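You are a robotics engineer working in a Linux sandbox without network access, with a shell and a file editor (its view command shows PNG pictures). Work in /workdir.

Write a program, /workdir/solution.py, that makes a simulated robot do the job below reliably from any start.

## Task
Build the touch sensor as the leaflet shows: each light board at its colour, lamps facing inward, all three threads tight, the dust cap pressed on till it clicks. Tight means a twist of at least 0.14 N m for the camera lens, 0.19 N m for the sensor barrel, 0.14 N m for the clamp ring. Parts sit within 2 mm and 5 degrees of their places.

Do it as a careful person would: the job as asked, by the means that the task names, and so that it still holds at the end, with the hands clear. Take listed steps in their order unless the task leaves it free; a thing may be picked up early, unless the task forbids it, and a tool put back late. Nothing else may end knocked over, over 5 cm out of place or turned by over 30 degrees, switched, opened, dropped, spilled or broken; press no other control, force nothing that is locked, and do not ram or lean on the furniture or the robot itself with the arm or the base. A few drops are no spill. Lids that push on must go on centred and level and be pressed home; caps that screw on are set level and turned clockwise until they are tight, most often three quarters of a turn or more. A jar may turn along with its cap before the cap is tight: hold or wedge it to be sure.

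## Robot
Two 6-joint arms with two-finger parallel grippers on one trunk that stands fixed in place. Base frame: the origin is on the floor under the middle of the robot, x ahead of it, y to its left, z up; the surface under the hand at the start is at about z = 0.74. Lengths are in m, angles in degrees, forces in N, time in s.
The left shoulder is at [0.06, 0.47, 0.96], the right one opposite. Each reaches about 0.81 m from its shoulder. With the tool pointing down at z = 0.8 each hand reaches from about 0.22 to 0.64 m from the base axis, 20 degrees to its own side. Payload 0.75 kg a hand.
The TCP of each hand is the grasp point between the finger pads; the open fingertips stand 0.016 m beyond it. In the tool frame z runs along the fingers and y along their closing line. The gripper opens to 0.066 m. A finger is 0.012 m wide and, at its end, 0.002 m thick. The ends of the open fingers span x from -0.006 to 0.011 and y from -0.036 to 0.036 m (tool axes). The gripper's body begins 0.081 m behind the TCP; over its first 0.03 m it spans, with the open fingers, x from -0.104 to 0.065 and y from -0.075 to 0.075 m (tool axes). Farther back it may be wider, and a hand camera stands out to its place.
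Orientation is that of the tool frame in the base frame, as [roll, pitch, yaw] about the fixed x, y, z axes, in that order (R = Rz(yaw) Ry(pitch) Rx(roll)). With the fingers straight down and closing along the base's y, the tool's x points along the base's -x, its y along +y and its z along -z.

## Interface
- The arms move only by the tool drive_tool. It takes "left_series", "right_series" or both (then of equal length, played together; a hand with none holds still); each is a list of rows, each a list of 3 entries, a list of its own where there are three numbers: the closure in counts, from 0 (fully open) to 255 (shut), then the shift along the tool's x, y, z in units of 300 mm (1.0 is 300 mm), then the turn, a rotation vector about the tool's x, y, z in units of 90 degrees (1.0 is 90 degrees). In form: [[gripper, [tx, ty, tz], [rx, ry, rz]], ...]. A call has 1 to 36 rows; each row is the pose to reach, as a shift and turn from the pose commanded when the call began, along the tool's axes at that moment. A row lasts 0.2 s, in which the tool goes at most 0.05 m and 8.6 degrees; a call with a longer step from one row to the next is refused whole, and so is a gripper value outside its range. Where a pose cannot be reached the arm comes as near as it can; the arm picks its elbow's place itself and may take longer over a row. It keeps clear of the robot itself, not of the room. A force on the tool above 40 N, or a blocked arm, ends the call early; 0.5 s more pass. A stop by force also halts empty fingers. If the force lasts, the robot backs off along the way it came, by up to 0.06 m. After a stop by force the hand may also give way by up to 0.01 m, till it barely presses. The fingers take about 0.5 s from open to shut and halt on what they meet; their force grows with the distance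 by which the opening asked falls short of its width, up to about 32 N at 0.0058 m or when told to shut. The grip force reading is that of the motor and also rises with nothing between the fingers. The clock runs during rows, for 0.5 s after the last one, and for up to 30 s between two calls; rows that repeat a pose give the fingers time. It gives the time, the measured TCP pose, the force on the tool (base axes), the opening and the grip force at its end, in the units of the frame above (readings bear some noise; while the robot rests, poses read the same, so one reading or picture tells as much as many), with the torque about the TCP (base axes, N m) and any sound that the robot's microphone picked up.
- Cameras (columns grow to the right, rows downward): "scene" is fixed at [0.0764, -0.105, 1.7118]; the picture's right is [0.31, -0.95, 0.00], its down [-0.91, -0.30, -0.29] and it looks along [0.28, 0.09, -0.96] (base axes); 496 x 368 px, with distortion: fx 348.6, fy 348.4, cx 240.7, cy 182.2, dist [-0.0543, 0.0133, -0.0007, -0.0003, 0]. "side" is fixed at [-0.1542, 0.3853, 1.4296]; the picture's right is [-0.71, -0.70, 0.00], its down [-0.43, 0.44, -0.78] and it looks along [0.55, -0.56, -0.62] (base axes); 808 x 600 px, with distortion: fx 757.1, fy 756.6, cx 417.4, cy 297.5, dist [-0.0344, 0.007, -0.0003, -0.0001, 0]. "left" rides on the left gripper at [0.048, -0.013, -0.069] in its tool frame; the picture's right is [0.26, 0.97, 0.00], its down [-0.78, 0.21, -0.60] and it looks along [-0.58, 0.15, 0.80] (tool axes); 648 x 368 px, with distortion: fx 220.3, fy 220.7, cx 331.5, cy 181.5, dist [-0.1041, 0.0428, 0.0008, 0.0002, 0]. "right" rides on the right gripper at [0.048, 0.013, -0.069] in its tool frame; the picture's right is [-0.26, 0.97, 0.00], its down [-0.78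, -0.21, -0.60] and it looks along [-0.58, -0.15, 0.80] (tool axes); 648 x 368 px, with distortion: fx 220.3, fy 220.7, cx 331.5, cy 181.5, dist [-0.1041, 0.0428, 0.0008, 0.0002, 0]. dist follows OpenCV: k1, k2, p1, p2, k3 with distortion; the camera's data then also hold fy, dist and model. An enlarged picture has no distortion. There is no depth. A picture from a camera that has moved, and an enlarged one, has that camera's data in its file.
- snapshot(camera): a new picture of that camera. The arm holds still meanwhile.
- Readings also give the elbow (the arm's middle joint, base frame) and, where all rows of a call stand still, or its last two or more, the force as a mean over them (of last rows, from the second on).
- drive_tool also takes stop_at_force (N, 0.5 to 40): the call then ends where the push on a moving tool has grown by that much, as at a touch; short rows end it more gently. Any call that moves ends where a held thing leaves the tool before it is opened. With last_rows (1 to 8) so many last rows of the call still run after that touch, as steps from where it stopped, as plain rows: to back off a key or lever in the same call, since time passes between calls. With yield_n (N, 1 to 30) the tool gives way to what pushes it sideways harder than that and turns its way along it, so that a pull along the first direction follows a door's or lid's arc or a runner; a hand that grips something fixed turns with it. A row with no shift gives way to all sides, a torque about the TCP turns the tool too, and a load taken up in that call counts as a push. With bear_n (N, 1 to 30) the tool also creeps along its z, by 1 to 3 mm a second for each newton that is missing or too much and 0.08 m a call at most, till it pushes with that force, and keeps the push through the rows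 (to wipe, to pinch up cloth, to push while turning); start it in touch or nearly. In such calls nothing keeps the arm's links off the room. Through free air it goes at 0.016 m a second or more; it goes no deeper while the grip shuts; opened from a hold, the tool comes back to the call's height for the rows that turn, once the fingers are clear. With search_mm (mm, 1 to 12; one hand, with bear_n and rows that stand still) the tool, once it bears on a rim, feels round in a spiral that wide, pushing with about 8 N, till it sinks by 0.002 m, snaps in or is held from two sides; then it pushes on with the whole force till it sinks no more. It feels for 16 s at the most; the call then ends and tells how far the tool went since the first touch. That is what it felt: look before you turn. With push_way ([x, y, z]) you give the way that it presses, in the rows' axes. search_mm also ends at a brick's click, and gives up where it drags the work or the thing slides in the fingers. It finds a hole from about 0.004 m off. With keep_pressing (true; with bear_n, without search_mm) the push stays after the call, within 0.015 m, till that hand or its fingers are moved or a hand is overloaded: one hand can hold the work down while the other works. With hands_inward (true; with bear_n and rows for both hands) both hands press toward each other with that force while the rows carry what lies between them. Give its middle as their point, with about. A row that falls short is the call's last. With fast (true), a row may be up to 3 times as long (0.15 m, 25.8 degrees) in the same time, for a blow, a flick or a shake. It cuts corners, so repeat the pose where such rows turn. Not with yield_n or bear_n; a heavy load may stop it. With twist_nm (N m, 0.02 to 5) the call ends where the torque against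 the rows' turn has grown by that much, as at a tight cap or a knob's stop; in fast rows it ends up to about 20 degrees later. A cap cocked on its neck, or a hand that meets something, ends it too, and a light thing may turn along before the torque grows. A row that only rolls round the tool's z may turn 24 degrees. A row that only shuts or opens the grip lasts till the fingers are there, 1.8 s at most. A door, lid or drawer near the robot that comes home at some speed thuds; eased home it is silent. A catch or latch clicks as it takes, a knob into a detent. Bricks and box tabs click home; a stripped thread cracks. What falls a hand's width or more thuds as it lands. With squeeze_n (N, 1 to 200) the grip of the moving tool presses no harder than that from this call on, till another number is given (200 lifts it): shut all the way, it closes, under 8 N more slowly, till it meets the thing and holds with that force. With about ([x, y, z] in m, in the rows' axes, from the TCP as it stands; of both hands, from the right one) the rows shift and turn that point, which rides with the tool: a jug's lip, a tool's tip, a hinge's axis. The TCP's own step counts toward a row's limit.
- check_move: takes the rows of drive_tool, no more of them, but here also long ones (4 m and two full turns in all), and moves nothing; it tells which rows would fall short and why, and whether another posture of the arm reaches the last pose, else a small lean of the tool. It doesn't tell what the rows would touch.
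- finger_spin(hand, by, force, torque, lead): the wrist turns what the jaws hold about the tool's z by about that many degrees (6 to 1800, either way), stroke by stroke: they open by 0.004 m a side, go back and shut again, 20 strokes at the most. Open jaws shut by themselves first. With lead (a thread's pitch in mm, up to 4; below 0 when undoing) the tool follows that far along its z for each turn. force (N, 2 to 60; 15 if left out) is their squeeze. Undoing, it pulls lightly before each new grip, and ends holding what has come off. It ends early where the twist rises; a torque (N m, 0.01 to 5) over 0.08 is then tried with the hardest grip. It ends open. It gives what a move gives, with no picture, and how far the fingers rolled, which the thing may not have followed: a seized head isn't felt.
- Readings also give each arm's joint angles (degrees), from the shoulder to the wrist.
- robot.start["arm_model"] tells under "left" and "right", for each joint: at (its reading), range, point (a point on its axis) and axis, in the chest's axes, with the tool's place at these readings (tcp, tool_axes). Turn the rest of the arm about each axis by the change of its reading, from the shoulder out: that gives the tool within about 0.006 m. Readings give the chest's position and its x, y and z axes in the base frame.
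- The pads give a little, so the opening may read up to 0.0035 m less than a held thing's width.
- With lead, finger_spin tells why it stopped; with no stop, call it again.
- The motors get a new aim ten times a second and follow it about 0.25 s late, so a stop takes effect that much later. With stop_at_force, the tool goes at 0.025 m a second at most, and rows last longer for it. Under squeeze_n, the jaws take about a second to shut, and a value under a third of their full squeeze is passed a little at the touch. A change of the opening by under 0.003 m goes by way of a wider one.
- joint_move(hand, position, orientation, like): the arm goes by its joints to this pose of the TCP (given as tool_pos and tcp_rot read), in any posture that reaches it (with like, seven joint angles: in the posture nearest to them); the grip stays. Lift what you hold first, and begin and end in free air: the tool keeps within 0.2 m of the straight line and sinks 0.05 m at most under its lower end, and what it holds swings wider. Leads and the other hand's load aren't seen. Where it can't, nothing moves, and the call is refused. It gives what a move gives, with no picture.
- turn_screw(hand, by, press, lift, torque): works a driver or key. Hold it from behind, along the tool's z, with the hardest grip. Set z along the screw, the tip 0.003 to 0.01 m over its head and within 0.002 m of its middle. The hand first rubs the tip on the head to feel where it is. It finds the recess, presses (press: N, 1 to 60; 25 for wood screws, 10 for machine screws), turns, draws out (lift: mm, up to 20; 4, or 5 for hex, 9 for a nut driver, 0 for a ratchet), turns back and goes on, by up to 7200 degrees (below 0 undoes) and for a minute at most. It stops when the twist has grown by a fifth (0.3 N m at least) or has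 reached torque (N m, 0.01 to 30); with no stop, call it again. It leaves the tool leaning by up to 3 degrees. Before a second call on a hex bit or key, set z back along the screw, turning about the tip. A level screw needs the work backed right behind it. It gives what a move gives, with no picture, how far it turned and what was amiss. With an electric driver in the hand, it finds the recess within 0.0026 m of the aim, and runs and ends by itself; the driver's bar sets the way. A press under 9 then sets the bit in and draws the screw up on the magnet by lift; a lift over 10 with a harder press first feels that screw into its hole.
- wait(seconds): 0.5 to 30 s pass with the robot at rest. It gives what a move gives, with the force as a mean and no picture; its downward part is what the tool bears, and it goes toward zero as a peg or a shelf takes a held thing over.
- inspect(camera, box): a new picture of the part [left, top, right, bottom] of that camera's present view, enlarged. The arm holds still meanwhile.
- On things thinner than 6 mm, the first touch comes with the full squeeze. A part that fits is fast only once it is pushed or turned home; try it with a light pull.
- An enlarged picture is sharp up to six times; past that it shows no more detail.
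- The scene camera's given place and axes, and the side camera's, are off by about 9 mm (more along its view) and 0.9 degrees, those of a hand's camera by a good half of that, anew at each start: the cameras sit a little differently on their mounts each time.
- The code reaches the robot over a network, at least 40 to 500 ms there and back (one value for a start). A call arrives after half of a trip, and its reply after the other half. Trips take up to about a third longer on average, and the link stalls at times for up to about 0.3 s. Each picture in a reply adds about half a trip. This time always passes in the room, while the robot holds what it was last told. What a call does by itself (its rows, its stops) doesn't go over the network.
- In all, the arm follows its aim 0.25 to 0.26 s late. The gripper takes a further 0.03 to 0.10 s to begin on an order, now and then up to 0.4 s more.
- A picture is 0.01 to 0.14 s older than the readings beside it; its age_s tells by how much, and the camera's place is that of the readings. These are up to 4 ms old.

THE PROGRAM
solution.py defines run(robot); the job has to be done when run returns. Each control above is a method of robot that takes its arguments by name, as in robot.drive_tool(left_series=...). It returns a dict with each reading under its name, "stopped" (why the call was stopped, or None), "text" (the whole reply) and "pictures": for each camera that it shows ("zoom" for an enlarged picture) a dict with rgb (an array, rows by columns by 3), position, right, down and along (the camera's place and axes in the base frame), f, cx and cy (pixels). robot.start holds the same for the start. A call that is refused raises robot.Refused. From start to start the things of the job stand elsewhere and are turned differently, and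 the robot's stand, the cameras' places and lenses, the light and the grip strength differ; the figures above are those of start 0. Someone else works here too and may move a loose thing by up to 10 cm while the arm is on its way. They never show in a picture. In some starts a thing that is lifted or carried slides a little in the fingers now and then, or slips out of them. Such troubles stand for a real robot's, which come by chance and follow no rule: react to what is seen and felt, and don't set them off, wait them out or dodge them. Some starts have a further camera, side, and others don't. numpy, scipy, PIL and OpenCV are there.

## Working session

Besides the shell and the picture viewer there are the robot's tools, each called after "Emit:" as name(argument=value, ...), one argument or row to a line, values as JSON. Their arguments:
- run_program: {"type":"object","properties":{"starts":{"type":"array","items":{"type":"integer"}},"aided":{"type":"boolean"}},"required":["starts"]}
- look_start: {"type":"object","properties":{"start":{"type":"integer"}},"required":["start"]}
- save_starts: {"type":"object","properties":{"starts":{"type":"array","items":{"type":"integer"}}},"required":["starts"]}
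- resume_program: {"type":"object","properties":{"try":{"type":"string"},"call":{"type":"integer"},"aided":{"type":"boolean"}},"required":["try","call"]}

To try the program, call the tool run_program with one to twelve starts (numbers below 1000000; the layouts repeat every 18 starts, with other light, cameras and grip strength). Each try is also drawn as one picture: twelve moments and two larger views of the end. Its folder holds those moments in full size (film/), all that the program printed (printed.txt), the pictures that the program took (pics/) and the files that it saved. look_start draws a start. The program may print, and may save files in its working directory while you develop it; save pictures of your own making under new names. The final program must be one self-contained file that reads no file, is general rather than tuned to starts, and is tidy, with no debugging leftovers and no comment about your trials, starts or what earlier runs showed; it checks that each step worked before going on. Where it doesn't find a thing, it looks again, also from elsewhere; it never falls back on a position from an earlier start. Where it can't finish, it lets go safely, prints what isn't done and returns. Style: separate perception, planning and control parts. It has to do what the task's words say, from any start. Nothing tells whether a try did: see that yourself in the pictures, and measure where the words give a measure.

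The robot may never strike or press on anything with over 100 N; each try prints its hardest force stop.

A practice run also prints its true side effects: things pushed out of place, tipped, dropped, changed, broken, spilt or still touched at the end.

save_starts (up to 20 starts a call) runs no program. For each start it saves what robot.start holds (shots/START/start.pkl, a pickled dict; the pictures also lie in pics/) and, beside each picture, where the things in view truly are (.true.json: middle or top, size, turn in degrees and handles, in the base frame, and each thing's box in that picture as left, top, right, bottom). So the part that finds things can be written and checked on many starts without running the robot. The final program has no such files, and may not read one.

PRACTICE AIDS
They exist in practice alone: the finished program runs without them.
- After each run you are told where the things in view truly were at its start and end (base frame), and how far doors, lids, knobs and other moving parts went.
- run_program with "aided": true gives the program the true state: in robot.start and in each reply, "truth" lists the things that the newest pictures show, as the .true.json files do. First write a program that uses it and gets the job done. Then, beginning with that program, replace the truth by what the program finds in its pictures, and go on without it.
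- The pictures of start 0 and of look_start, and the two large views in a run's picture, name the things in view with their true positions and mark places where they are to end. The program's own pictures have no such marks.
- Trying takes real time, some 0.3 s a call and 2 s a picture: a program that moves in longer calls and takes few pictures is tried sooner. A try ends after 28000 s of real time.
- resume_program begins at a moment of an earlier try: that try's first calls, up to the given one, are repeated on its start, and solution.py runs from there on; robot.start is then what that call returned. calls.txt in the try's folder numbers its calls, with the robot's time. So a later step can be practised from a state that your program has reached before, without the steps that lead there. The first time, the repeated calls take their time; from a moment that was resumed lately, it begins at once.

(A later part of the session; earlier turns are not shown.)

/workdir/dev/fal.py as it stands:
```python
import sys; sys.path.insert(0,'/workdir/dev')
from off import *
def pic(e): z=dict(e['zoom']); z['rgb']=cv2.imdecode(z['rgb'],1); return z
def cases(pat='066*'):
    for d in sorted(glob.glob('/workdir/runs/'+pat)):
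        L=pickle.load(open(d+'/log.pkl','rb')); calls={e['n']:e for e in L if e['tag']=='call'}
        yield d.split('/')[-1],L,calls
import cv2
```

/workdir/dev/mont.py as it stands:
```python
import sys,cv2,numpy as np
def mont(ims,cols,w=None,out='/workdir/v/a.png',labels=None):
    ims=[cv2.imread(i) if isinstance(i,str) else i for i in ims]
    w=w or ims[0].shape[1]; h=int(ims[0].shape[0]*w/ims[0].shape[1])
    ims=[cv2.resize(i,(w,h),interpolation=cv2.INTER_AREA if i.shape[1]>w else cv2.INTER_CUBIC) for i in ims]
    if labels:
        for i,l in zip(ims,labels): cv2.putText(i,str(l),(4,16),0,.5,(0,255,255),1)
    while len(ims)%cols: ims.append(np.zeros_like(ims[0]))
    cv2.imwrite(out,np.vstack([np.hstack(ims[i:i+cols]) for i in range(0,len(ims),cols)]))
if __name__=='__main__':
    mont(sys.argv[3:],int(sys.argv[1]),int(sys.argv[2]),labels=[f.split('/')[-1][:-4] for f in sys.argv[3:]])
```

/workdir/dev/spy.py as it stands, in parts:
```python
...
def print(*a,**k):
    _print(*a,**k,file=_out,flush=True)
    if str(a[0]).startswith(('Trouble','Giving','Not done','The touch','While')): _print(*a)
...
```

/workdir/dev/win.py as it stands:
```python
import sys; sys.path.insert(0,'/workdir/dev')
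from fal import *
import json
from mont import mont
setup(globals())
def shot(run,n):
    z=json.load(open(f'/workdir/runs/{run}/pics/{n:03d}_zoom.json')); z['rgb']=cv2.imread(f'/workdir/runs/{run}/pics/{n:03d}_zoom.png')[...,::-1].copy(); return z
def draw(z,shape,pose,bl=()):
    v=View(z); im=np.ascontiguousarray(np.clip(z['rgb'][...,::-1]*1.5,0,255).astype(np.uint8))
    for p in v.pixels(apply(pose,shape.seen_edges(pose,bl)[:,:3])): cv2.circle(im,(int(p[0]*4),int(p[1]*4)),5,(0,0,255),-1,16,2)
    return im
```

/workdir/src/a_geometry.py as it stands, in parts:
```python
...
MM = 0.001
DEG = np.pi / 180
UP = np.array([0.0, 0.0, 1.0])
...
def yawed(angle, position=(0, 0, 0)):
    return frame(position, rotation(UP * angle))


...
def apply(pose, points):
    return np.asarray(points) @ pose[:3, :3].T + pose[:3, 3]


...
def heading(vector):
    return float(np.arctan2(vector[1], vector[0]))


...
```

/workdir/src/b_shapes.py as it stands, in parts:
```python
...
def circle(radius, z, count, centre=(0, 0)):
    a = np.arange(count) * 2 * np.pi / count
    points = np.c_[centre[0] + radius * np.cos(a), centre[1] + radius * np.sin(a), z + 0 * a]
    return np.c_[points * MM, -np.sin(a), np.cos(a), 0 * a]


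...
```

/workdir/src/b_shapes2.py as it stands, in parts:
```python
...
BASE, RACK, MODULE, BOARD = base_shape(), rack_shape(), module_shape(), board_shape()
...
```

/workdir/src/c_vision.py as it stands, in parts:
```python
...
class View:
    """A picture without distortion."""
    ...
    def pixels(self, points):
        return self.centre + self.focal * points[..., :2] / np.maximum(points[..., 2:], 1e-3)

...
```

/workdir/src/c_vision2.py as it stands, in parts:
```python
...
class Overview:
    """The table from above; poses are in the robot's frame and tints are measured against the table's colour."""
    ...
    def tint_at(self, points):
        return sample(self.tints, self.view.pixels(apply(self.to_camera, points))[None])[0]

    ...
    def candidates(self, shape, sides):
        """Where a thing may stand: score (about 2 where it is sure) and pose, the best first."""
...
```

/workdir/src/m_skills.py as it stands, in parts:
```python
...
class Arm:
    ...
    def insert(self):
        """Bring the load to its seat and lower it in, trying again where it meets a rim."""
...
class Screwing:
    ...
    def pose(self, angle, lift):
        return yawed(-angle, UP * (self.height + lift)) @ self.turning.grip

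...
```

Emit:
run_program(
  starts=[84,85,86,87,88,89,90,91,92,93,94,95],
  aided=false,
)

```text
start 84: the program ran to its end; ended at 1545 s after 766 calls; force stops 0; side effects: none; picture: runs/069_start84/film.png
truly, at the start (base frame, m): camera module middle [0.34, -0.23, 0.751], turned -179.0 degrees; diffuser ring middle [0.326, 0.006, 0.746], turned 76.0 degrees; red light board middle [0.342, 0.102, 0.76], turned -90.0 degrees; green light board middle [0.342, 0.198, 0.76], turned -90.0 degrees; blue light board middle [0.342, 0.15, 0.76], turned -90.0 degrees; clear window middle [0.397, -0.186, 0.746], turned -31.0 degrees; gel dome middle [0.289, -0.168, 0.749], turned 80.0 degrees; camera lens middle [0.541, -0.126, 0.746], turned -13.0 degrees; sensor barrel middle [0.482, 0.146, 0.761], turned 87.0 degrees; clamp ring middle [0.389, -0.079, 0.749], turned 92.0 degrees; dust cap middle [0.482, -0.226, 0.749], turned 153.0 degrees; tennis ball middle [0.523, 0.255, 0.777], turned -90.0 degrees; sensor leaflet middle [0.684, -0.013, 0.873], turned -87.0 degrees; white cloth tray middle [0.508, -0.425, 0.757], turned -90.0 degrees; orange plug middle [0.444, 0.358, 0.746], turned -90.0 degrees; orange lead middle [0.346, 0.4, 0.743]
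truly, at the end (base frame, m): camera module middle [0.448, 0.0, 0.769], turned 90.0 degrees; diffuser ring middle [0.449, -0.001, 0.782], turned 103.0 degrees; red light board middle [0.465, 0.0, 0.772], turned -91.0 degrees; green light board middle [0.44, 0.014, 0.773], turned 30.0 degrees; blue light board middle [0.439, -0.014, 0.772], turned 150.0 degrees; clear window middle [0.448, 0.0, 0.798], turned 121.0 degrees; gel dome middle [0.448, 0.0, 0.814], turned -141.0 degrees; camera lens middle [0.448, 0.0, 0.782], turned 45.0 degrees; sensor barrel middle [0.448, 0.0, 0.777], turned -1.0 degrees; clamp ring middle [0.448, 0.0, 0.801], turned 25.0 degrees; dust cap middle [0.448, 0.0, 0.819], turned -56.0 degrees; green lead middle [0.346, 0.543, 0.743]; green plug middle [0.445, 0.585, 0.747], turned -90.0 degrees; white plug middle [0.444, 0.645, 0.746], turned -90.0 degrees; green plug middle [0.445, 0.501, 0.747], turned -90.0 degrees; orange plug middle [0.444, 0.442, 0.746], turned -90.0 degrees
Trouble: the green light board is not on its seat.
The touch sensor is built.

start 85: the program ran to its end; ended at 1702 s after 873 calls; force stops 0; side effects: none; picture: runs/069_start85/film.png
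truly, at the start (base frame, m): camera module middle [0.418, 0.291, 0.751], turned 172.0 degrees; diffuser ring middle [0.314, -0.004, 0.746], turned -42.0 degrees; red light board middle [0.342, 0.102, 0.76], turned -90.0 degrees; green light board middle [0.342, 0.198, 0.76], turned -90.0 degrees; blue light board middle [0.342, 0.15, 0.76], turned -90.0 degrees; clear window middle [0.519, -0.026, 0.746], turned -25.0 degrees; gel dome middle [0.454, -0.113, 0.749], turned 53.0 degrees; camera lens middle [0.348, -0.183, 0.746], turned 113.0 degrees; sensor barrel middle [0.412, 0.181, 0.761], turned 38.0 degrees; clamp ring middle [0.369, -0.117, 0.749], turned 113.0 degrees; dust cap middle [0.404, -0.198, 0.749], turned 5.0 degrees; tennis ball middle [0.523, 0.255, 0.777], turned -90.0 degrees; orange plug middle [0.444, 0.358, 0.746], turned -90.0 degrees; orange lead middle [0.346, 0.4, 0.743]; orange plug middle [0.444, 0.442, 0.746], turned -90.0 degrees; green plug middle [0.445, 0.501, 0.747], turned -90.0 degrees
truly, at the end (base frame, m): camera module middle [0.448, 0.0, 0.769], turned -1.0 degrees; diffuser ring middle [0.447, 0.0, 0.782], turned -140.0 degrees; red light board middle [0.466, 0.0, 0.772], turned 90.0 degrees; green light board middle [0.439, 0.016, 0.773], turned -150.0 degrees; blue light board middle [0.439, -0.016, 0.773], turned -30.0 degrees; clear window middle [0.448, 0.001, 0.798], turned -81.0 degrees; gel dome middle [0.448, 0.0, 0.814], turned 153.0 degrees; sensor barrel middle [0.448, 0.0, 0.777], turned -171.0 degrees; clamp ring middle [0.448, 0.0, 0.801], turned -72.0 degrees; dust cap middle [0.448, 0.0, 0.819], turned -134.0 degrees; green lead middle [0.346, 0.543, 0.743]; green plug middle [0.445, 0.585,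 0.747], turned -90.0 degrees; white plug middle [0.444, 0.645, 0.746], turned -90.0 degrees; green plug middle [0.445, 0.501, 0.747], turned -90.0 degrees; orange lead middle [0.346, 0.4, 0.743]; orange plug middle [0.444, 0.442, 0.746], turned -90.0 degrees
Trouble: the red light board is not on its seat.
Trouble: the red light board is not on its seat.
Trouble: the red light board is not on its seat.
Trouble: the red light board is not on its seat.
Trouble: the red light board is not on its seat.
The touch sensor is built.

start 86: the program ran to its end; ended at 1536 s after 854 calls; force stops 0; side effects: none; picture: runs/069_start86/film.png
truly, at the start (base frame, m): camera module middle [0.355, -0.108, 0.751], turned -12.0 degrees; diffuser ring middle [0.55, 0.249, 0.746], turned 172.0 degrees; red light board middle [0.392, 0.202, 0.76], turned -90.0 degrees; green light board middle [0.392, 0.298, 0.76], turned -90.0 degrees; blue light board middle [0.392, 0.25, 0.76], turned -90.0 degrees; clear window middle [0.476, 0.283, 0.746], turned -157.0 degrees; gel dome middle [0.505, -0.14, 0.749], turned 92.0 degrees; camera lens middle [0.463, 0.211, 0.746], turned 133.0 degrees; sensor barrel middle [0.562, 0.177, 0.761], turned -6.0 degrees; clamp ring middle [0.523, -0.061, 0.749], turned -59.0 degrees; dust cap middle [0.568, 0.084, 0.749], turned -65.0 degrees; tennis ball middle [0.573, 0.355, 0.777], turned -90.0 degrees; orange plug middle [0.494, 0.458, 0.746], turned -90.0 degrees; orange lead middle [0.396, 0.5, 0.743]; sensor leaflet middle [0.743, 0.097, 0.873], turned -83.0 degrees; orange plug middle [0.494, 0.542, 0.746], turned -90.0 degrees
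truly, at the end (base frame, m): camera module middle [0.498, 0.1, 0.769], turned 0.0 degrees; diffuser ring middle [0.499, 0.099, 0.782], turned 142.0 degrees; red light board middle [0.515, 0.1, 0.772], turned -90.0 degrees; green light board middle [0.49, 0.115, 0.772], turned 29.0 degrees; blue light board middle [0.49, 0.086, 0.772], turned 150.0 degrees; clear window middle [0.498, 0.1, 0.798], turned 40.0 degrees; gel dome middle [0.498, 0.101, 0.814], turned -167.0 degrees; camera lens middle [0.498, 0.1, 0.782], turned -8.0 degrees; sensor barrel middle [0.498, 0.1, 0.777], turned -18.0 degrees; clamp ring middle [0.498, 0.1, 0.801], turned -2.0 degrees; dust cap middle [0.498, 0.1, 0.819], turned -76.0 degrees; green lead middle [0.396, 0.643, 0.743]; orange lead middle [0.396, 0.5, 0.743]; green plug middle [0.495, 0.601, 0.747], turned -90.0 degrees; orange plug middle [0.494, 0.542, 0.746], turned -90.0 degrees; green plug middle [0.495, 0.685, 0.747], turned -90.0 degrees
Trouble: the red light board is not on its seat.
Trouble: the fingers are held up on their way down.
Trouble: the fingers are held up on their way down.
The touch sensor is built.

start 87: the program ran to its end; ended at 1574 s after 702 calls; force stops 0; side effects: none; picture: runs/069_start87/film.png
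truly, at the start (base frame, m): camera module middle [0.345, -0.119, 0.751], turned 123.0 degrees; diffuser ring middle [0.29, 0.017, 0.746], turned -93.0 degrees; red light board middle [0.342, 0.102, 0.76], turned -90.0 degrees; green light board middle [0.342, 0.198, 0.76], turned -90.0 degrees; blue light board middle [0.342, 0.15, 0.76], turned -90.0 degrees; clear window middle [0.362, -0.001, 0.746], turned 11.0 degrees; gel dome middle [0.373, -0.193, 0.749], turned 127.0 degrees; camera lens middle [0.331, -0.063, 0.746], turned -42.0 degrees; sensor barrel middle [0.342, 0.294, 0.761], turned -47.0 degrees; clamp ring middle [0.393, 0.097, 0.749], turned 174.0 degrees; dust cap middle [0.412, -0.096, 0.749], turned -173.0 degrees; tennis ball middle [0.523, 0.255, 0.777], turned -90.0 degrees; orange plug middle [0.444, 0.358, 0.746], turned -90.0 degrees; orange lead middle [0.346, 0.4, 0.743]; orange plug middle [0.444, 0.442, 0.746], turned -90.0 degrees
truly, at the end (base frame, m): camera module middle [0.448, 0.0, 0.769], turned -92.0 degrees; diffuser ring middle [0.447, 0.0, 0.782], turned 165.0 degrees; red light board middle [0.465, 0.0, 0.772], turned -91.0 degrees; green light board middle [0.44, 0.015, 0.773], turned 30.0 degrees; blue light board middle [0.439, -0.015, 0.773], turned 150.0 degrees; clear window middle [0.447, 0.0, 0.798], turned 45.0 degrees; gel dome middle [0.448, 0.0, 0.814], turned -73.0 degrees; camera lens middle [0.448, 0.0, 0.782], turned 110.0 degrees; sensor barrel middle [0.448, 0.0, 0.777], turned 84.0 degrees; clamp ring middle [0.448, 0.0, 0.801], turned -77.0 degrees; dust cap middle [0.448, 0.0, 0.819], turned 83.0 degrees; green lead middle [0.346, 0.543, 0.743]; green plug middle [0.445, 0.585, 0.747],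 turned -90.0 degrees; white plug middle [0.444, 0.645, 0.746], turned -90.0 degrees; green plug middle [0.445, 0.501, 0.747], turned -90.0 degrees; orange lead middle [0.346, 0.4, 0.743]
The touch sensor is built.

start 88: the program ran to its end; ended at 1336 s after 651 calls; force stops 0; side effects: none; picture: runs/069_start88/film.png
truly, at the start (base frame, m): camera module middle [0.541, -0.106, 0.751], turned -142.0 degrees; diffuser ring middle [0.358, 0.043, 0.746], turned -58.0 degrees; red light board middle [0.342, 0.102, 0.76], turned -90.0 degrees; green light board middle [0.342, 0.198, 0.76], turned -90.0 degrees; blue light board middle [0.342, 0.15, 0.76], turned -90.0 degrees; clear window middle [0.53, -0.208, 0.746], turned -29.0 degrees; gel dome middle [0.392, 0.176, 0.749], turned 144.0 degrees; camera lens middle [0.413, -0.063, 0.746], turned 147.0 degrees; sensor barrel middle [0.461, 0.081, 0.761], turned 11.0 degrees; clamp ring middle [0.327, -0.128, 0.749], turned 46.0 degrees; dust cap middle [0.434, -0.115, 0.749], turned -176.0 degrees; tennis ball middle [0.523, 0.255, 0.777], turned -90.0 degrees; orange plug middle [0.444, 0.358, 0.746], turned -90.0 degrees; orange lead middle [0.346, 0.4, 0.743]; orange plug middle [0.444, 0.442, 0.746], turned -90.0 degrees
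truly, at the end (base frame, m): camera module middle [0.448, 0.0, 0.769], turned -90.0 degrees; diffuser ring middle [0.449, 0.001, 0.782], turned -97.0 degrees; red light board middle [0.465, 0.0, 0.772], turned -90.0 degrees; green light board middle [0.439, 0.015, 0.773], turned 30.0 degrees; blue light board middle [0.439, -0.015, 0.773], turned 150.0 degrees; clear window middle [0.448, -0.001, 0.798], turned -81.0 degrees; gel dome middle [0.448, 0.0, 0.814], turned -78.0 degrees; camera lens middle [0.448, 0.0, 0.782], turned 119.0 degrees; sensor barrel middle [0.448, 0.0, 0.777], turned 56.0 degrees; clamp ring middle [0.448, 0.0, 0.801], turned -97.0 degrees; dust cap middle [0.448, 0.0, 0.819], turned 105.0 degrees; green lead middle [0.346, 0.543, 0.743]; green plug middle [0.445, 0.585, 0.747], turned -90.0 degrees; white plug middle [0.444, 0.645, 0.746], turned -90.0 degrees; green plug middle [0.445, 0.501, 0.747], turned -90.0 degrees; orange plug middle [0.444, 0.442, 0.746], turned -90.0 degrees
The touch sensor is built.

start 89: the program ran to its end; ended at 1006 s after 475 calls; force stops 0; side effects: none; picture: runs/069_start89/film.png
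truly, at the start (base frame, m): camera module middle [0.42, -0.082, 0.751], turned 21.0 degrees; diffuser ring middle [0.442, 0.227, 0.746], turned 12.0 degrees; red light board middle [0.342, 0.102, 0.76], turned -90.0 degrees; green light board middle [0.342, 0.198, 0.76], turned -90.0 degrees; blue light board middle [0.342, 0.15, 0.76], turned -90.0 degrees; clear window middle [0.306, 0.019, 0.746], turned -156.0 degrees; gel dome middle [0.318, -0.139, 0.749], turned -44.0 degrees; camera lens middle [0.515, -0.112, 0.746], turned -93.0 degrees; sensor barrel middle [0.519, 0.101, 0.761], turned -41.0 degrees; clamp ring middle [0.409, -0.208, 0.749], turned -150.0 degrees; dust cap middle [0.531, -0.161, 0.749], turned 179.0 degrees; tennis ball middle [0.523, 0.255, 0.777], turned -90.0 degrees; orange plug middle [0.444, 0.358, 0.746], turned -90.0 degrees; orange lead middle [0.346, 0.4, 0.743]; orange plug middle [0.444, 0.442, 0.746], turned -90.0 degrees; sensor leaflet middle [0.707, 0.051, 0.873], turned -81.0 degrees
truly, at the end (base frame, m): camera module middle [0.448, 0.0, 0.769], turned 0.0 degrees; diffuser ring middle [0.448, 0.001, 0.782], turned -146.0 degrees; red light board middle [0.342, 0.102, 0.76], turned -90.0 degrees; green light board middle [0.342, 0.198, 0.76], turned -90.0 degrees; blue light board middle [0.444, -0.016, 0.773], turned 139.0 degrees; clear window middle [0.306, 0.019, 0.746], turned -156.0 degrees; gel dome middle [0.318, -0.139, 0.749], turned -44.0 degrees; camera lens middle [0.448, 0.0, 0.782], turned -87.0 degrees; sensor barrel middle [0.519, 0.101, 0.761], turned -41.0 degrees; clamp ring middle [0.409, -0.208, 0.749], turned -150.0 degrees; dust cap middle [0.498, -0.098, 0.749], turned 173.0 degrees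; green lead middle [0.346, 0.543, 0.743]; green plug middle [0.445, 0.585, 0.747], turned -90.0 degrees; green plug middle [0.445, 0.501, 0.747], turned -90.0 degrees; white plug middle [0.444, 0.645, 0.746], turned -90.0 degrees; orange lead middle [0.346, 0.4, 0.743]
Trouble: the blue light board is not on its seat.
Trouble: the fingers did not close on the blue light board.
Trouble: no hand can take the blue light board to its place.
Trouble: the fingers are held up on their way down.
Trouble: the fingers are held up on their way down.
Trouble: the fingers are held up on their way down.
Trouble: no hand can take the blue light board to its place.
Trouble: the fingers did not close on the blue light board.
Not done: place the blue light board; check the diffuser ring beside the blue light board; place the red light board; check the diffuser ring beside the red light board; place the green light board; check the diffuser ring beside the green light board; check the light boards; place the sensor barrel; tighten the sensor barrel; place the clear window; place the gel dome; place the clamp ring; tighten the clamp ring; place the dust cap; press the dust cap on; take the hands clear.

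start 90: the program ran to its end; ended at 1499 s after 808 calls; force stops 0; side effects: none; picture: runs/069_start90/film.png
truly, at the start (base frame, m): camera module middle [0.388, 0.206, 0.751], turned 84.0 degrees; diffuser ring middle [0.431, -0.028, 0.746], turned 125.0 degrees; red light board middle [0.392, 0.052, 0.76], turned -90.0 degrees; green light board middle [0.392, 0.148, 0.76], turned -90.0 degrees; blue light board middle [0.392, 0.1, 0.76], turned -90.0 degrees; clear window middle [0.569, -0.029, 0.746], turned 3.0 degrees; gel dome middle [0.313, -0.25, 0.749], turned 27.0 degrees; camera lens middle [0.381, -0.262, 0.746], turned -160.0 degrees; sensor barrel middle [0.461, 0.134, 0.761], turned 140.0 degrees; clamp ring middle [0.415, -0.098, 0.749], turned -83.0 degrees; dust cap middle [0.462, -0.182, 0.749], turned 97.0 degrees; orange lead middle [0.396, 0.35, 0.743]; tennis ball middle [0.573, 0.205, 0.777], turned -90.0 degrees; orange plug middle [0.494, 0.308, 0.746], turned -90.0 degrees
truly, at the end (base frame, m): camera module middle [0.498, -0.05, 0.769], turned 91.0 degrees; diffuser ring middle [0.498, -0.051, 0.782], turned 157.0 degrees; red light board middle [0.515, -0.05, 0.772], turned -90.0 degrees; green light board middle [0.49, -0.036, 0.772], turned 30.0 degrees; blue light board middle [0.489, -0.064, 0.772], turned 150.0 degrees; clear window middle [0.498, -0.05, 0.798], turned 65.0 degrees; gel dome middle [0.498, -0.05, 0.814], turned -115.0 degrees; camera lens middle [0.498, -0.05, 0.782], turned 80.0 degrees; sensor barrel middle [0.498, -0.05, 0.777], turned 68.0 degrees; clamp ring middle [0.498, -0.05, 0.801], turned 24.0 degrees; dust cap middle [0.498, -0.05, 0.819], turned -15.0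 degrees; green lead middle [0.396, 0.493, 0.743]; white plug middle [0.493, 0.595, 0.746], turned -90.0 degrees; green plug middle [0.495, 0.535, 0.747], turned -90.0 degrees; green plug middle [0.495, 0.451, 0.747], turned -90.0 degrees; white cloth tray middle [0.558, -0.475, 0.757], turned -90.0 degrees
Trouble: the blue light board is not on its seat.
Trouble: the red light board is not on its seat.
The touch sensor is built.

start 91: the program ran to its end; ended at 1464 s after 717 calls; force stops 1, the hardest at 40 N; side effects: none; picture: runs/069_start91/film.png
truly, at the start (base frame, m): camera module middle [0.559, -0.191, 0.751], turned 113.0 degrees; diffuser ring middle [0.38, 0.115, 0.746], turned -96.0 degrees; red light board middle [0.342, 0.002, 0.76], turned -90.0 degrees; green light board middle [0.342, 0.098, 0.76], turned -90.0 degrees; blue light board middle [0.342, 0.05, 0.76], turned -90.0 degrees; clear window middle [0.365, -0.06, 0.746], turned 83.0 degrees; gel dome middle [0.499, -0.298, 0.749], turned -117.0 degrees; camera lens middle [0.342, -0.34, 0.746], turned 59.0 degrees; sensor barrel middle [0.458, -0.012, 0.761], turned 161.0 degrees; clamp ring middle [0.367, -0.19, 0.749], turned -82.0 degrees; dust cap middle [0.519, -0.118, 0.749], turned 176.0 degrees; tennis ball middle [0.523, 0.155, 0.777], turned -90.0 degrees; white cloth tray middle [0.508, -0.525, 0.757], turned -90.0 degrees; orange lead middle [0.346, 0.3, 0.743]; orange plug middle [0.444, 0.258, 0.746], turned -90.0 degrees; orange plug middle [0.444, 0.342, 0.746], turned -90.0 degrees
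truly, at the end (base frame, m): camera module middle [0.448, -0.1, 0.769], turned -180.0 degrees; diffuser ring middle [0.448, -0.1, 0.782], turned 5.0 degrees; red light board middle [0.465, -0.1, 0.773], turned -89.0 degrees; green light board middle [0.439, -0.086, 0.772], turned 29.0 degrees; blue light board middle [0.439, -0.114, 0.773], turned 150.0 degrees; clear window middle [0.448, -0.1, 0.798], turned 155.0 degrees; gel dome middle [0.448, -0.101, 0.814], turned 90.0 degrees; camera lens middle [0.448, -0.1, 0.782], turned -60.0 degrees; sensor barrel middle [0.448, -0.1, 0.777], turned 131.0 degrees; clamp ring middle [0.448, -0.1, 0.801], turned 123.0 degrees; dust cap middle [0.448, -0.1, 0.819], turned -108.0 degrees; green lead middle [0.346, 0.443, 0.743]; white plug middle [0.444, 0.545, 0.746], turned -90.0 degrees; green plug middle [0.445, 0.485, 0.747], turned -90.0 degrees; green plug middle [0.445, 0.401, 0.747], turned -90.0 degrees; white cloth tray middle [0.508, -0.525, 0.757], turned -90.0 degrees
Trouble: the red light board is not on its seat.
The touch sensor is built.

start 92: the program ran to its end; ended at 1819 s after 942 calls; force stops 2, the hardest at 40 N; side effects: none; picture: runs/069_start92/film.png
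truly, at the start (base frame, m): camera module middle [0.535, 0.13, 0.751], turned 159.0 degrees; diffuser ring middle [0.509, 0.004, 0.746], turned -34.0 degrees; red light board middle [0.342, 0.102, 0.76], turned -90.0 degrees; green light board middle [0.342, 0.198, 0.76], turned -90.0 degrees; blue light board middle [0.342, 0.15, 0.76], turned -90.0 degrees; clear window middle [0.469, 0.089, 0.746], turned 138.0 degrees; gel dome middle [0.35, -0.166, 0.749], turned -79.0 degrees; camera lens middle [0.357, -0.246, 0.746], turned 56.0 degrees; sensor barrel middle [0.415, 0.283, 0.761], turned 161.0 degrees; clamp ring middle [0.343, -0.08, 0.749], turned 136.0 degrees; dust cap middle [0.441, -0.187, 0.749], turned 31.0 degrees; tennis ball middle [0.523, 0.255, 0.777], turned -90.0 degrees; orange plug middle [0.444, 0.358, 0.746], turned -90.0 degrees; orange lead middle [0.346, 0.4, 0.743]; orange plug middle [0.444, 0.442, 0.746], turned -90.0 degrees; green plug middle [0.445, 0.501, 0.747], turned -90.0 degrees
truly, at the end (base frame, m): camera module middle [0.448, 0.0, 0.769], turned 90.0 degrees; diffuser ring middle [0.449, -0.001, 0.782], turned -38.0 degrees; red light board middle [0.465, 0.0, 0.772], turned -90.0 degrees; green light board middle [0.44, 0.015, 0.773], turned 30.0 degrees; blue light board middle [0.44, -0.015, 0.772], turned 150.0 degrees; clear window middle [0.448, 0.0, 0.798], turned 171.0 degrees; gel dome middle [0.448, 0.0, 0.814], turned 68.0 degrees; camera lens middle [0.448, 0.0, 0.782], turned -138.0 degrees; sensor barrel middle [0.448, 0.0, 0.777], turned 4.0 degrees; clamp ring middle [0.448, 0.0, 0.801], turned -90.0 degrees; dust cap middle [0.448, 0.0, 0.819], turned 174.0 degrees; green lead middle [0.346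, 0.543, 0.743]; green plug middle [0.445, 0.585, 0.747], turned -90.0 degrees; white plug middle [0.444, 0.645, 0.746], turned -90.0 degrees; green plug middle [0.445, 0.501, 0.747], turned -90.0 degrees; orange lead middle [0.346, 0.4, 0.743]
Trouble: the green light board is not on its seat.
Trouble: the clear window has swung too far in the fingers.
The touch sensor is built.

start 93: the program ran to its end; ended at 1320 s after 726 calls; force stops 0; side effects: none; picture: runs/069_start93/film.png
truly, at the start (base frame, m): camera module middle [0.312, 0.018, 0.751], turned -84.0 degrees; diffuser ring middle [0.509, -0.05, 0.746], turned -82.0 degrees; red light board middle [0.342, 0.102, 0.76], turned -90.0 degrees; green light board middle [0.342, 0.198, 0.76], turned -90.0 degrees; blue light board middle [0.342, 0.15, 0.76], turned -90.0 degrees; clear window middle [0.437, -0.136, 0.746], turned -98.0 degrees; gel dome middle [0.522, -0.202, 0.749], turned -61.0 degrees; camera lens middle [0.283, -0.085, 0.746], turned 77.0 degrees; sensor barrel middle [0.456, 0.158, 0.761], turned 99.0 degrees; clamp ring middle [0.304, -0.229, 0.749], turned 3.0 degrees; dust cap middle [0.445, -0.211, 0.749], turned -176.0 degrees; tennis ball middle [0.523, 0.255, 0.777], turned -90.0 degrees; white cloth tray middle [0.508, -0.425, 0.757], turned -90.0 degrees; sensor leaflet middle [0.709, 0.031, 0.873], turned -90.0 degrees
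truly, at the end (base frame, m): camera module middle [0.448, 0.0, 0.769], turned -90.0 degrees; diffuser ring middle [0.449, 0.0, 0.782], turned -63.0 degrees; red light board middle [0.465, 0.0, 0.772], turned -90.0 degrees; green light board middle [0.44, 0.015, 0.773], turned 30.0 degrees; blue light board middle [0.44, -0.015, 0.772], turned 150.0 degrees; clear window middle [0.448, 0.0, 0.798], turned 17.0 degrees; gel dome middle [0.448, 0.0, 0.814], turned 43.0 degrees; camera lens middle [0.448, 0.0, 0.782], turned 134.0 degrees; sensor barrel middle [0.448, 0.0, 0.777], turned 129.0 degrees; clamp ring middle [0.448, 0.0, 0.801], turned 152.0 degrees; dust cap middle [0.448, 0.0, 0.819], turned -7.0 degrees; green lead middle [0.346, 0.543, 0.743]; green plug middle [0.445, 0.585, 0.747], turned -90.0 degrees; white plug middle [0.444, 0.645, 0.746], turned -90.0 degrees; green plug middle [0.445, 0.501, 0.747], turned -90.0 degrees; orange lead middle [0.346, 0.4, 0.743]
Trouble: the sensor barrel is not where it was.
The touch sensor is built.

start 94: the program crashed; ended at 1389 s after 788 calls; force stops 5, the hardest at 40 N; side effects: none; picture: runs/069_start94/film.png
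truly, at the start (base frame, m): camera module middle [0.615, 0.112, 0.751], turned 30.0 degrees; diffuser ring middle [0.522, 0.096, 0.746], turned -144.0 degrees; red light board middle [0.442, 0.102, 0.76], turned -90.0 degrees; green light board middle [0.442, 0.198, 0.76], turned -90.0 degrees; blue light board middle [0.442, 0.15, 0.76], turned -90.0 degrees; clear window middle [0.399, -0.222, 0.746], turned 9.0 degrees; gel dome middle [0.583, -0.205, 0.749], turned -76.0 degrees; camera lens middle [0.549, 0.206, 0.746], turned -63.0 degrees; sensor barrel middle [0.372, 0.163, 0.761], turned -130.0 degrees; clamp ring middle [0.523, -0.089, 0.749], turned -50.0 degrees; dust cap middle [0.474, -0.2, 0.749], turned -40.0 degrees; white cloth tray middle [0.608, -0.425, 0.757], turned -90.0 degrees; orange lead middle [0.446, 0.4, 0.743]; tennis ball middle [0.623, 0.255, 0.777], turned -90.0 degrees; orange plug middle [0.544, 0.358, 0.746], turned -90.0 degrees
truly, at the end (base frame, m): camera module middle [0.548, 0.0, 0.769], turned 90.0 degrees; diffuser ring middle [0.548, 0.0, 0.782], turned 165.0 degrees; red light board middle [0.565, 0.0, 0.772], turned -91.0 degrees; green light board middle [0.54, 0.015, 0.772], turned 30.0 degrees; blue light board middle [0.538, -0.012, 0.775], turned 151.0 degrees; clear window middle [0.399, -0.222, 0.746], turned 9.0 degrees; gel dome middle [0.583, -0.205, 0.749], turned -76.0 degrees; camera lens middle [0.548, 0.0, 0.782], turned -122.0 degrees; sensor barrel middle [0.372, 0.163, 0.761], turned -130.0 degrees; clamp ring middle [0.523, -0.089, 0.749], turned -50.0 degrees; dust cap middle [0.474, -0.2, 0.749], turned -40.0 degrees; green lead middle [0.446, 0.543, 0.743]; sensor leaflet middle [0.801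, 0.011, 0.873], turned -95.0 degrees; green plug middle [0.545, 0.585, 0.747], turned -90.0 degrees; white cloth tray middle [0.608, -0.425, 0.757], turned -90.0 degrees; orange lead middle [0.446, 0.4, 0.743]
Trouble: the diffuser ring is not where it was.
Trouble: the blue light board has swung too far in the fingers.
Trouble: the blue light board has swung too far in the fingers.
Trouble: the arm is stopped on its way: stopped in row 3 (left hand): the force on the tool passed its limit at 40 N (the readings are from after the stop); the commanded pose is now the measured one.
Trouble: the blue light board is not on its seat.
Trouble: the red light board has swung too far in the fingers.
Trouble: the blue light board is not in the fingers.
Trouble: the blue light board is not found.
Trouble: the blue light board is not found.
Traceback (most recent call last):
  File "solution.py", line 2514, in run
    undone = job.build()
  File "solution.py", line 2502, in build
    if not self.attempt(self.steps[0][1]):
           ~~~~~~~~~~~~^^^^^^^^^^^^^^^^^^
  File "solution.py", line 2493, in attempt
    step()
    ~~~~^^
  File "solution.py", line 2452, in check_boards
    self.place(leaning)
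    ~~~~~~~~~~^^^^^^^^^
  File "solution.py", line 2416, in place
    if part not in self.bench.places and not self.survey(part):
                                             ~~~~~~~~~~~^^^^^^
  File "solution.py", line 2367, in survey
    if part in self.bench.places or (part.colour and self.find_stray(part, overview)):
                                                     ~~~~~~~~~~~~~~~^^^^^^^^^^^^^^^^
  File "solution.py", line 2378, in find_stray
    self.bench.map_table(overview)
    ~~~~~~~~~~~~~~~~~~~~^^^^^^^^^^
  File "solution.py", line 1300, in map_table
    self.clutter = Relief(overview.clutter(known), self.to_robot)
                          ~~~~~~~~~~~~~~~~^^^^^^^
  File "solution.py", line 723, in clutter
    free = self.bare_table()
  File "solution.py", line 714, in bare_table
    return (labels == 1 + sizes[1:, cv2.CC_STAT_AREA].argmax()).astype(np.uint8)
                          ~~~~~~~~~~~~~~~~~~~~~~~~~~~~~~~~~~^^
ValueError: attempt to get argmax of an empty sequence

start 95: the program ran to its end; ended at 1397 s after 755 calls; force stops 0; side effects: none; picture: runs/069_start95/film.png
truly, at the start (base frame, m): camera module middle [0.55, -0.078, 0.751], turned -170.0 degrees; diffuser ring middle [0.354, 0.313, 0.746], turned -58.0 degrees; red light board middle [0.342, 0.102, 0.76], turned -90.0 degrees; green light board middle [0.342, 0.198, 0.76], turned -90.0 degrees; blue light board middle [0.342, 0.15, 0.76], turned -90.0 degrees; clear window middle [0.306, 0.013, 0.746], turned -130.0 degrees; gel dome middle [0.312, -0.22, 0.749], turned 73.0 degrees; camera lens middle [0.505, 0.119, 0.746], turned -81.0 degrees; sensor barrel middle [0.42, 0.087, 0.761], turned -151.0 degrees; clamp ring middle [0.315,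 -0.097, 0.749], turned 52.0 degrees; dust cap middle [0.454, -0.116, 0.749], turned 7.0 degrees; tennis ball middle [0.523, 0.255, 0.777], turned -90.0 degrees; orange plug middle [0.444, 0.358, 0.746], turned -90.0 degrees; sensor leaflet middle [0.683, 0.038, 0.873], turned -87.0 degrees; orange lead middle [0.346, 0.4, 0.743]; white cloth tray middle [0.508, -0.425, 0.757], turned -90.0 degrees
truly, at the end (base frame, m): camera module middle [0.448, 0.0, 0.769], turned -90.0 degrees; diffuser ring middle [0.447, 0.0, 0.782], turned 134.0 degrees; red light board middle [0.465, 0.0, 0.773], turned -90.0 degrees; green light board middle [0.44, 0.015, 0.772], turned 30.0 degrees; blue light board middle [0.44, -0.015, 0.773], turned 151.0 degrees; clear window middle [0.448, 0.0, 0.798], turned -103.0 degrees; gel dome middle [0.448, 0.0, 0.814], turned -122.0 degrees; camera lens middle [0.448, 0.0, 0.782], turned -104.0 degrees; sensor barrel middle [0.448, 0.0, 0.777], turned -45.0 degrees; clamp ring middle [0.448, 0.0, 0.801], turned -160.0 degrees; dust cap middle [0.448, 0.0, 0.819], turned 108.0 degrees; green lead middle [0.346, 0.543, 0.743]; green plug middle [0.445, 0.585, 0.747], turned -90.0 degrees; white plug middle [0.444, 0.645, 0.746], turned -90.0 degrees; green plug middle [0.445, 0.501, 0.747], turned -90.0 degrees; orange lead middle [0.346, 0.4, 0.743]
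Trouble: the blue light board is not on its seat.
Trouble: the sensor barrel is not where it was.
The touch sensor is built.
```

```bash
cd /workdir; cat > /tmp/r1.py <<'EOF'
import sys; sys.path.insert(0,'/workdir/dev')
exec(open('/workdir/dev/win.py').read())
ims=[];lab=[]
runs=sorted(glob.glob('/workdir/runs/069_start*'))+sorted(glob.glob('/workdir/runs/067_start*'))
for i,d in enumerate(runs):
    if i%2!=int(sys.argv[1]): continue
    run=d.split('/')[-1]
    o=Overview([View(shot(run,n)) for n in range(3,11)]); sc,pose=o.candidates(RACK,2)[0]
    if pose[0,0]<0: pose=pose@yawed(np.pi)
    screws=np.array([(11.9,-24,16.7),(11.9,24,16.7)])*MM
    pickle.dump((o.tints[::1],o.view.pose,pose),open(f'/tmp/rk_{run}.pkl','wb')) if 0 else None
    a,b=[o.tint_at(apply(t,screws)) for t in (pose,pose@yawed(np.pi))]
    print(run,'%.2f'%sc,np.round(pose[:2,3],3),'%.0f'%(heading(pose[:3,0])/DEG),np.round(a,2).tolist(),np.round(b,2).tolist(),flush=True)
    c=o.view.pixels(apply(o.to_camera,apply(pose,UP*.016)[None]))[0].astype(int)
    im=np.clip(o.view.rgb[c[1]-40:c[1]+40,c[0]-80:c[0]+80,::-1],0,255).astype(np.uint8); im=cv2.resize(im,None,fx=3,fy=3,interpolation=cv2.INTER_CUBIC)
    for t,col in ((pose,(0,0,255)),(pose@yawed(np.pi),(255,0,0))):
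        for p in o.view.pixels(apply(o.to_camera,apply(t,screws))): cv2.circle(im,tuple(((p-c+[80,40])*3+1).astype(int).tolist()),12,col,1)
    cv2.imwrite(f'/tmp/rk_{run}.png',im)
EOF
(OMP_NUM_THREADS=1 timeout 100 python3 /tmp/r1.py 0 > /tmp/o0.txt 2>&1 &  OMP_NUM_THREADS=1 timeout 100 python3 /tmp/r1.py 1 > /tmp/o1.txt 2>&1; wait); sort /tmp/o0.txt /tmp/o1.txt; python3 dev/mont.py 3 480 /tmp/rk_069_start{84,85,86,87,89,94}.png; cp v/a.png v/b.png; ls runs/069_start89/pics | grep png | tr '\n' ' ' | cut -c1-1500; echo; ls runs/069_start85/pics | grep png | sed 's/_zoom.png//' | tr '\n' ' '
```

```text
                     ~~~~^^^^^^^
                     ~~~~^^^^^^^
    o=Overview([View(shot(run,n)) for n in range(3,11)]); sc,pose=o.candidates(RACK,2)[0]
    o=Overview([View(shot(run,n)) for n in range(3,11)]); sc,pose=o.candidates(RACK,2)[0]
  File "/tmp/r1.py", line 8, in <module>
  File "/tmp/r1.py", line 8, in <module>
  File "<string>", line 7, in shot
  File "<string>", line 7, in shot
FileNotFoundError: [Errno 2] No such file or directory: '/workdir/runs/069_start84/pics/004_zoom.json'
FileNotFoundError: [Errno 2] No such file or directory: '/workdir/runs/069_start85/pics/005_zoom.json'
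Traceback (most recent call last):
Traceback (most recent call last):
000_left.png 000_right.png 000_scene.png 000_side.png 003_zoom.png 004_zoom.png 005_zoom.png 006_zoom.png 007_zoom.png 008_zoom.png 009_zoom.png 011_zoom.png 016_zoom.png 019_zoom.png 021_zoom.png 024_zoom.png 026_zoom.png 029_zoom.png 032_zoom.png 034_zoom.png 036_zoom.png 039_zoom.png 045_zoom.png 048_zoom.png 050_zoom.png 053_zoom.png 055_zoom.png 058_zoom.png 061_zoom.png 063_zoom.png 065_zoom.png 068_zoom.png 070_zoom.png 071_zoom.png 084_zoom.png 085_zoom.png 098_zoom.png 104_zoom.png 105_zoom.png 107_zoom.png 108_zoom.png 122_zoom.png 123_zoom.png 133_zoom.png 140_zoom.png 141_zoom.png 144_zoom.png 240_zoom.png 241_zoom.png 247_zoom.png 248_zoom.png 260_zoom.png 261_zoom.png 267_zoom.png 272_zoom.png 273_zoom.png 276_zoom.png 277_zoom.png 293_zoom.png 294_zoom.png 305_zoom.png 311_zoom.png 312_zoom.png 314_zoom.png 315_zoom.png 317_zoom.png 318_zoom.png 320_zoom.png 321_zoom.png 345_zoom.png 346_zoom.png 347_zoom.png 348_zoom.png 349_zoom.png 350_zoom.png 351_zoom.png 352_zoom.png 355_zoom.png 356_zoom.png 358_zoom.png 359_zoom.png 362_zoom.png 363_zoom.png 368_zoom.png 369_zoom.png 370_zoom.png 371_zoom.png 372_zoom.png 373_zoom.png 374_zoom.png 375_zoom.png 378_zoom.png 379_zoom.png 381_zoom.png 382_zoom.png 384_zoom.png 385_zoom.png 427_zoom.png 428_zoom.png 429_zoom.png 430_zoom.png 431_zoom.png 432_zoom.png 433_zoom.png 434_zoom.png 437_zoom.png 438_zoom.png 440_zoom.png 441_zoom.png 443_zoom.png 444_zoom.png 447_zoom.png 450_zoom.png 455_zoom.png 456_zoom.png 458

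000_left.png 000_right.png 000_scene.png 000_side.png 003 004 006 007 008 009 010 011 016 019 021 024 027 029 032 034 037 039 045 048 050 053 056 058 061 063 066 068 074 075 087 088 095 101 102 107 108 124 125 128 135 136 139 243 244 246 247 256 257 261 266 267 273 274 286 287 298 309 311 316 317 318 319 322 323 335 336 341 346 347 349 350 363 364 370 378 383 384 386 387 402 403 408 413 414 416 417 435 436 442 447 448 452 453 468 469 477 483 484 486 487 504 505 515 517 522 523 524 525 529 530 541 542 551 556 557 558 559 561 562 563 564 565 566 567 568 571 572 583 584 593 604 610 611 613 709 710 714 715 728 729 739 746 751 752 754 755 764 765 772 777 778 781 782 794 795 799 806 807 809 897 898 901 902 910 911 916 922 923 924 925 934 935 [ WARN:0@0.006] global loadsave.cpp:275 findDecoder imread_('/tmp/rk_069_start84.png'): can't open/read file: check file path/integrity
[ WARN:0@0.006] global loadsave.cpp:275 findDecoder imread_('/tmp/rk_069_start85.png'): can't open/read file: check file path/integrity
[ WARN:0@0.006] global loadsave.cpp:275 findDecoder imread_('/tmp/rk_069_start86.png'): can't open/read file: check file path/integrity
[ WARN:0@0.007] global loadsave.cpp:275 findDecoder imread_('/tmp/rk_069_start87.png'): can't open/read file: check file path/integrity
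[ WARN:0@0.007] global loadsave.cpp:275 findDecoder imread_('/tmp/rk_069_start89.png'): can't open/read file: check file path/integrity
[ WARN:0@0.007] global loadsave.cpp:275 findDecoder imread_('/tmp/rk_069_start94.png'): can't open/read file: check file path/integrity
Traceback (most recent call last):
  File "/workdir/dev/mont.py", line 11, in <module>
    mont(sys.argv[3:],int(sys.argv[1]),int(sys.argv[2]),labels=[f.split('/')[-1][:-4] for f in sys.argv[3:]])
    ~~~~^^^^^^^^^^^^^^^^^^^^^^^^^^^^^^^^^^^^^^^^^^^^^^^^^^^^^^^^^^^^^^^^^^^^^^^^^^^^^^^^^^^^^^^^^^^^^^^^^^^^^
  File "/workdir/dev/mont.py", line 4, in mont
    w=w or ims[0].shape[1]; h=int(ims[0].shape[0]*w/ims[0].shape[1])
                                  ^^^^^^^^^^^^
AttributeError: 'NoneType' object has no attribute 'shape'
```

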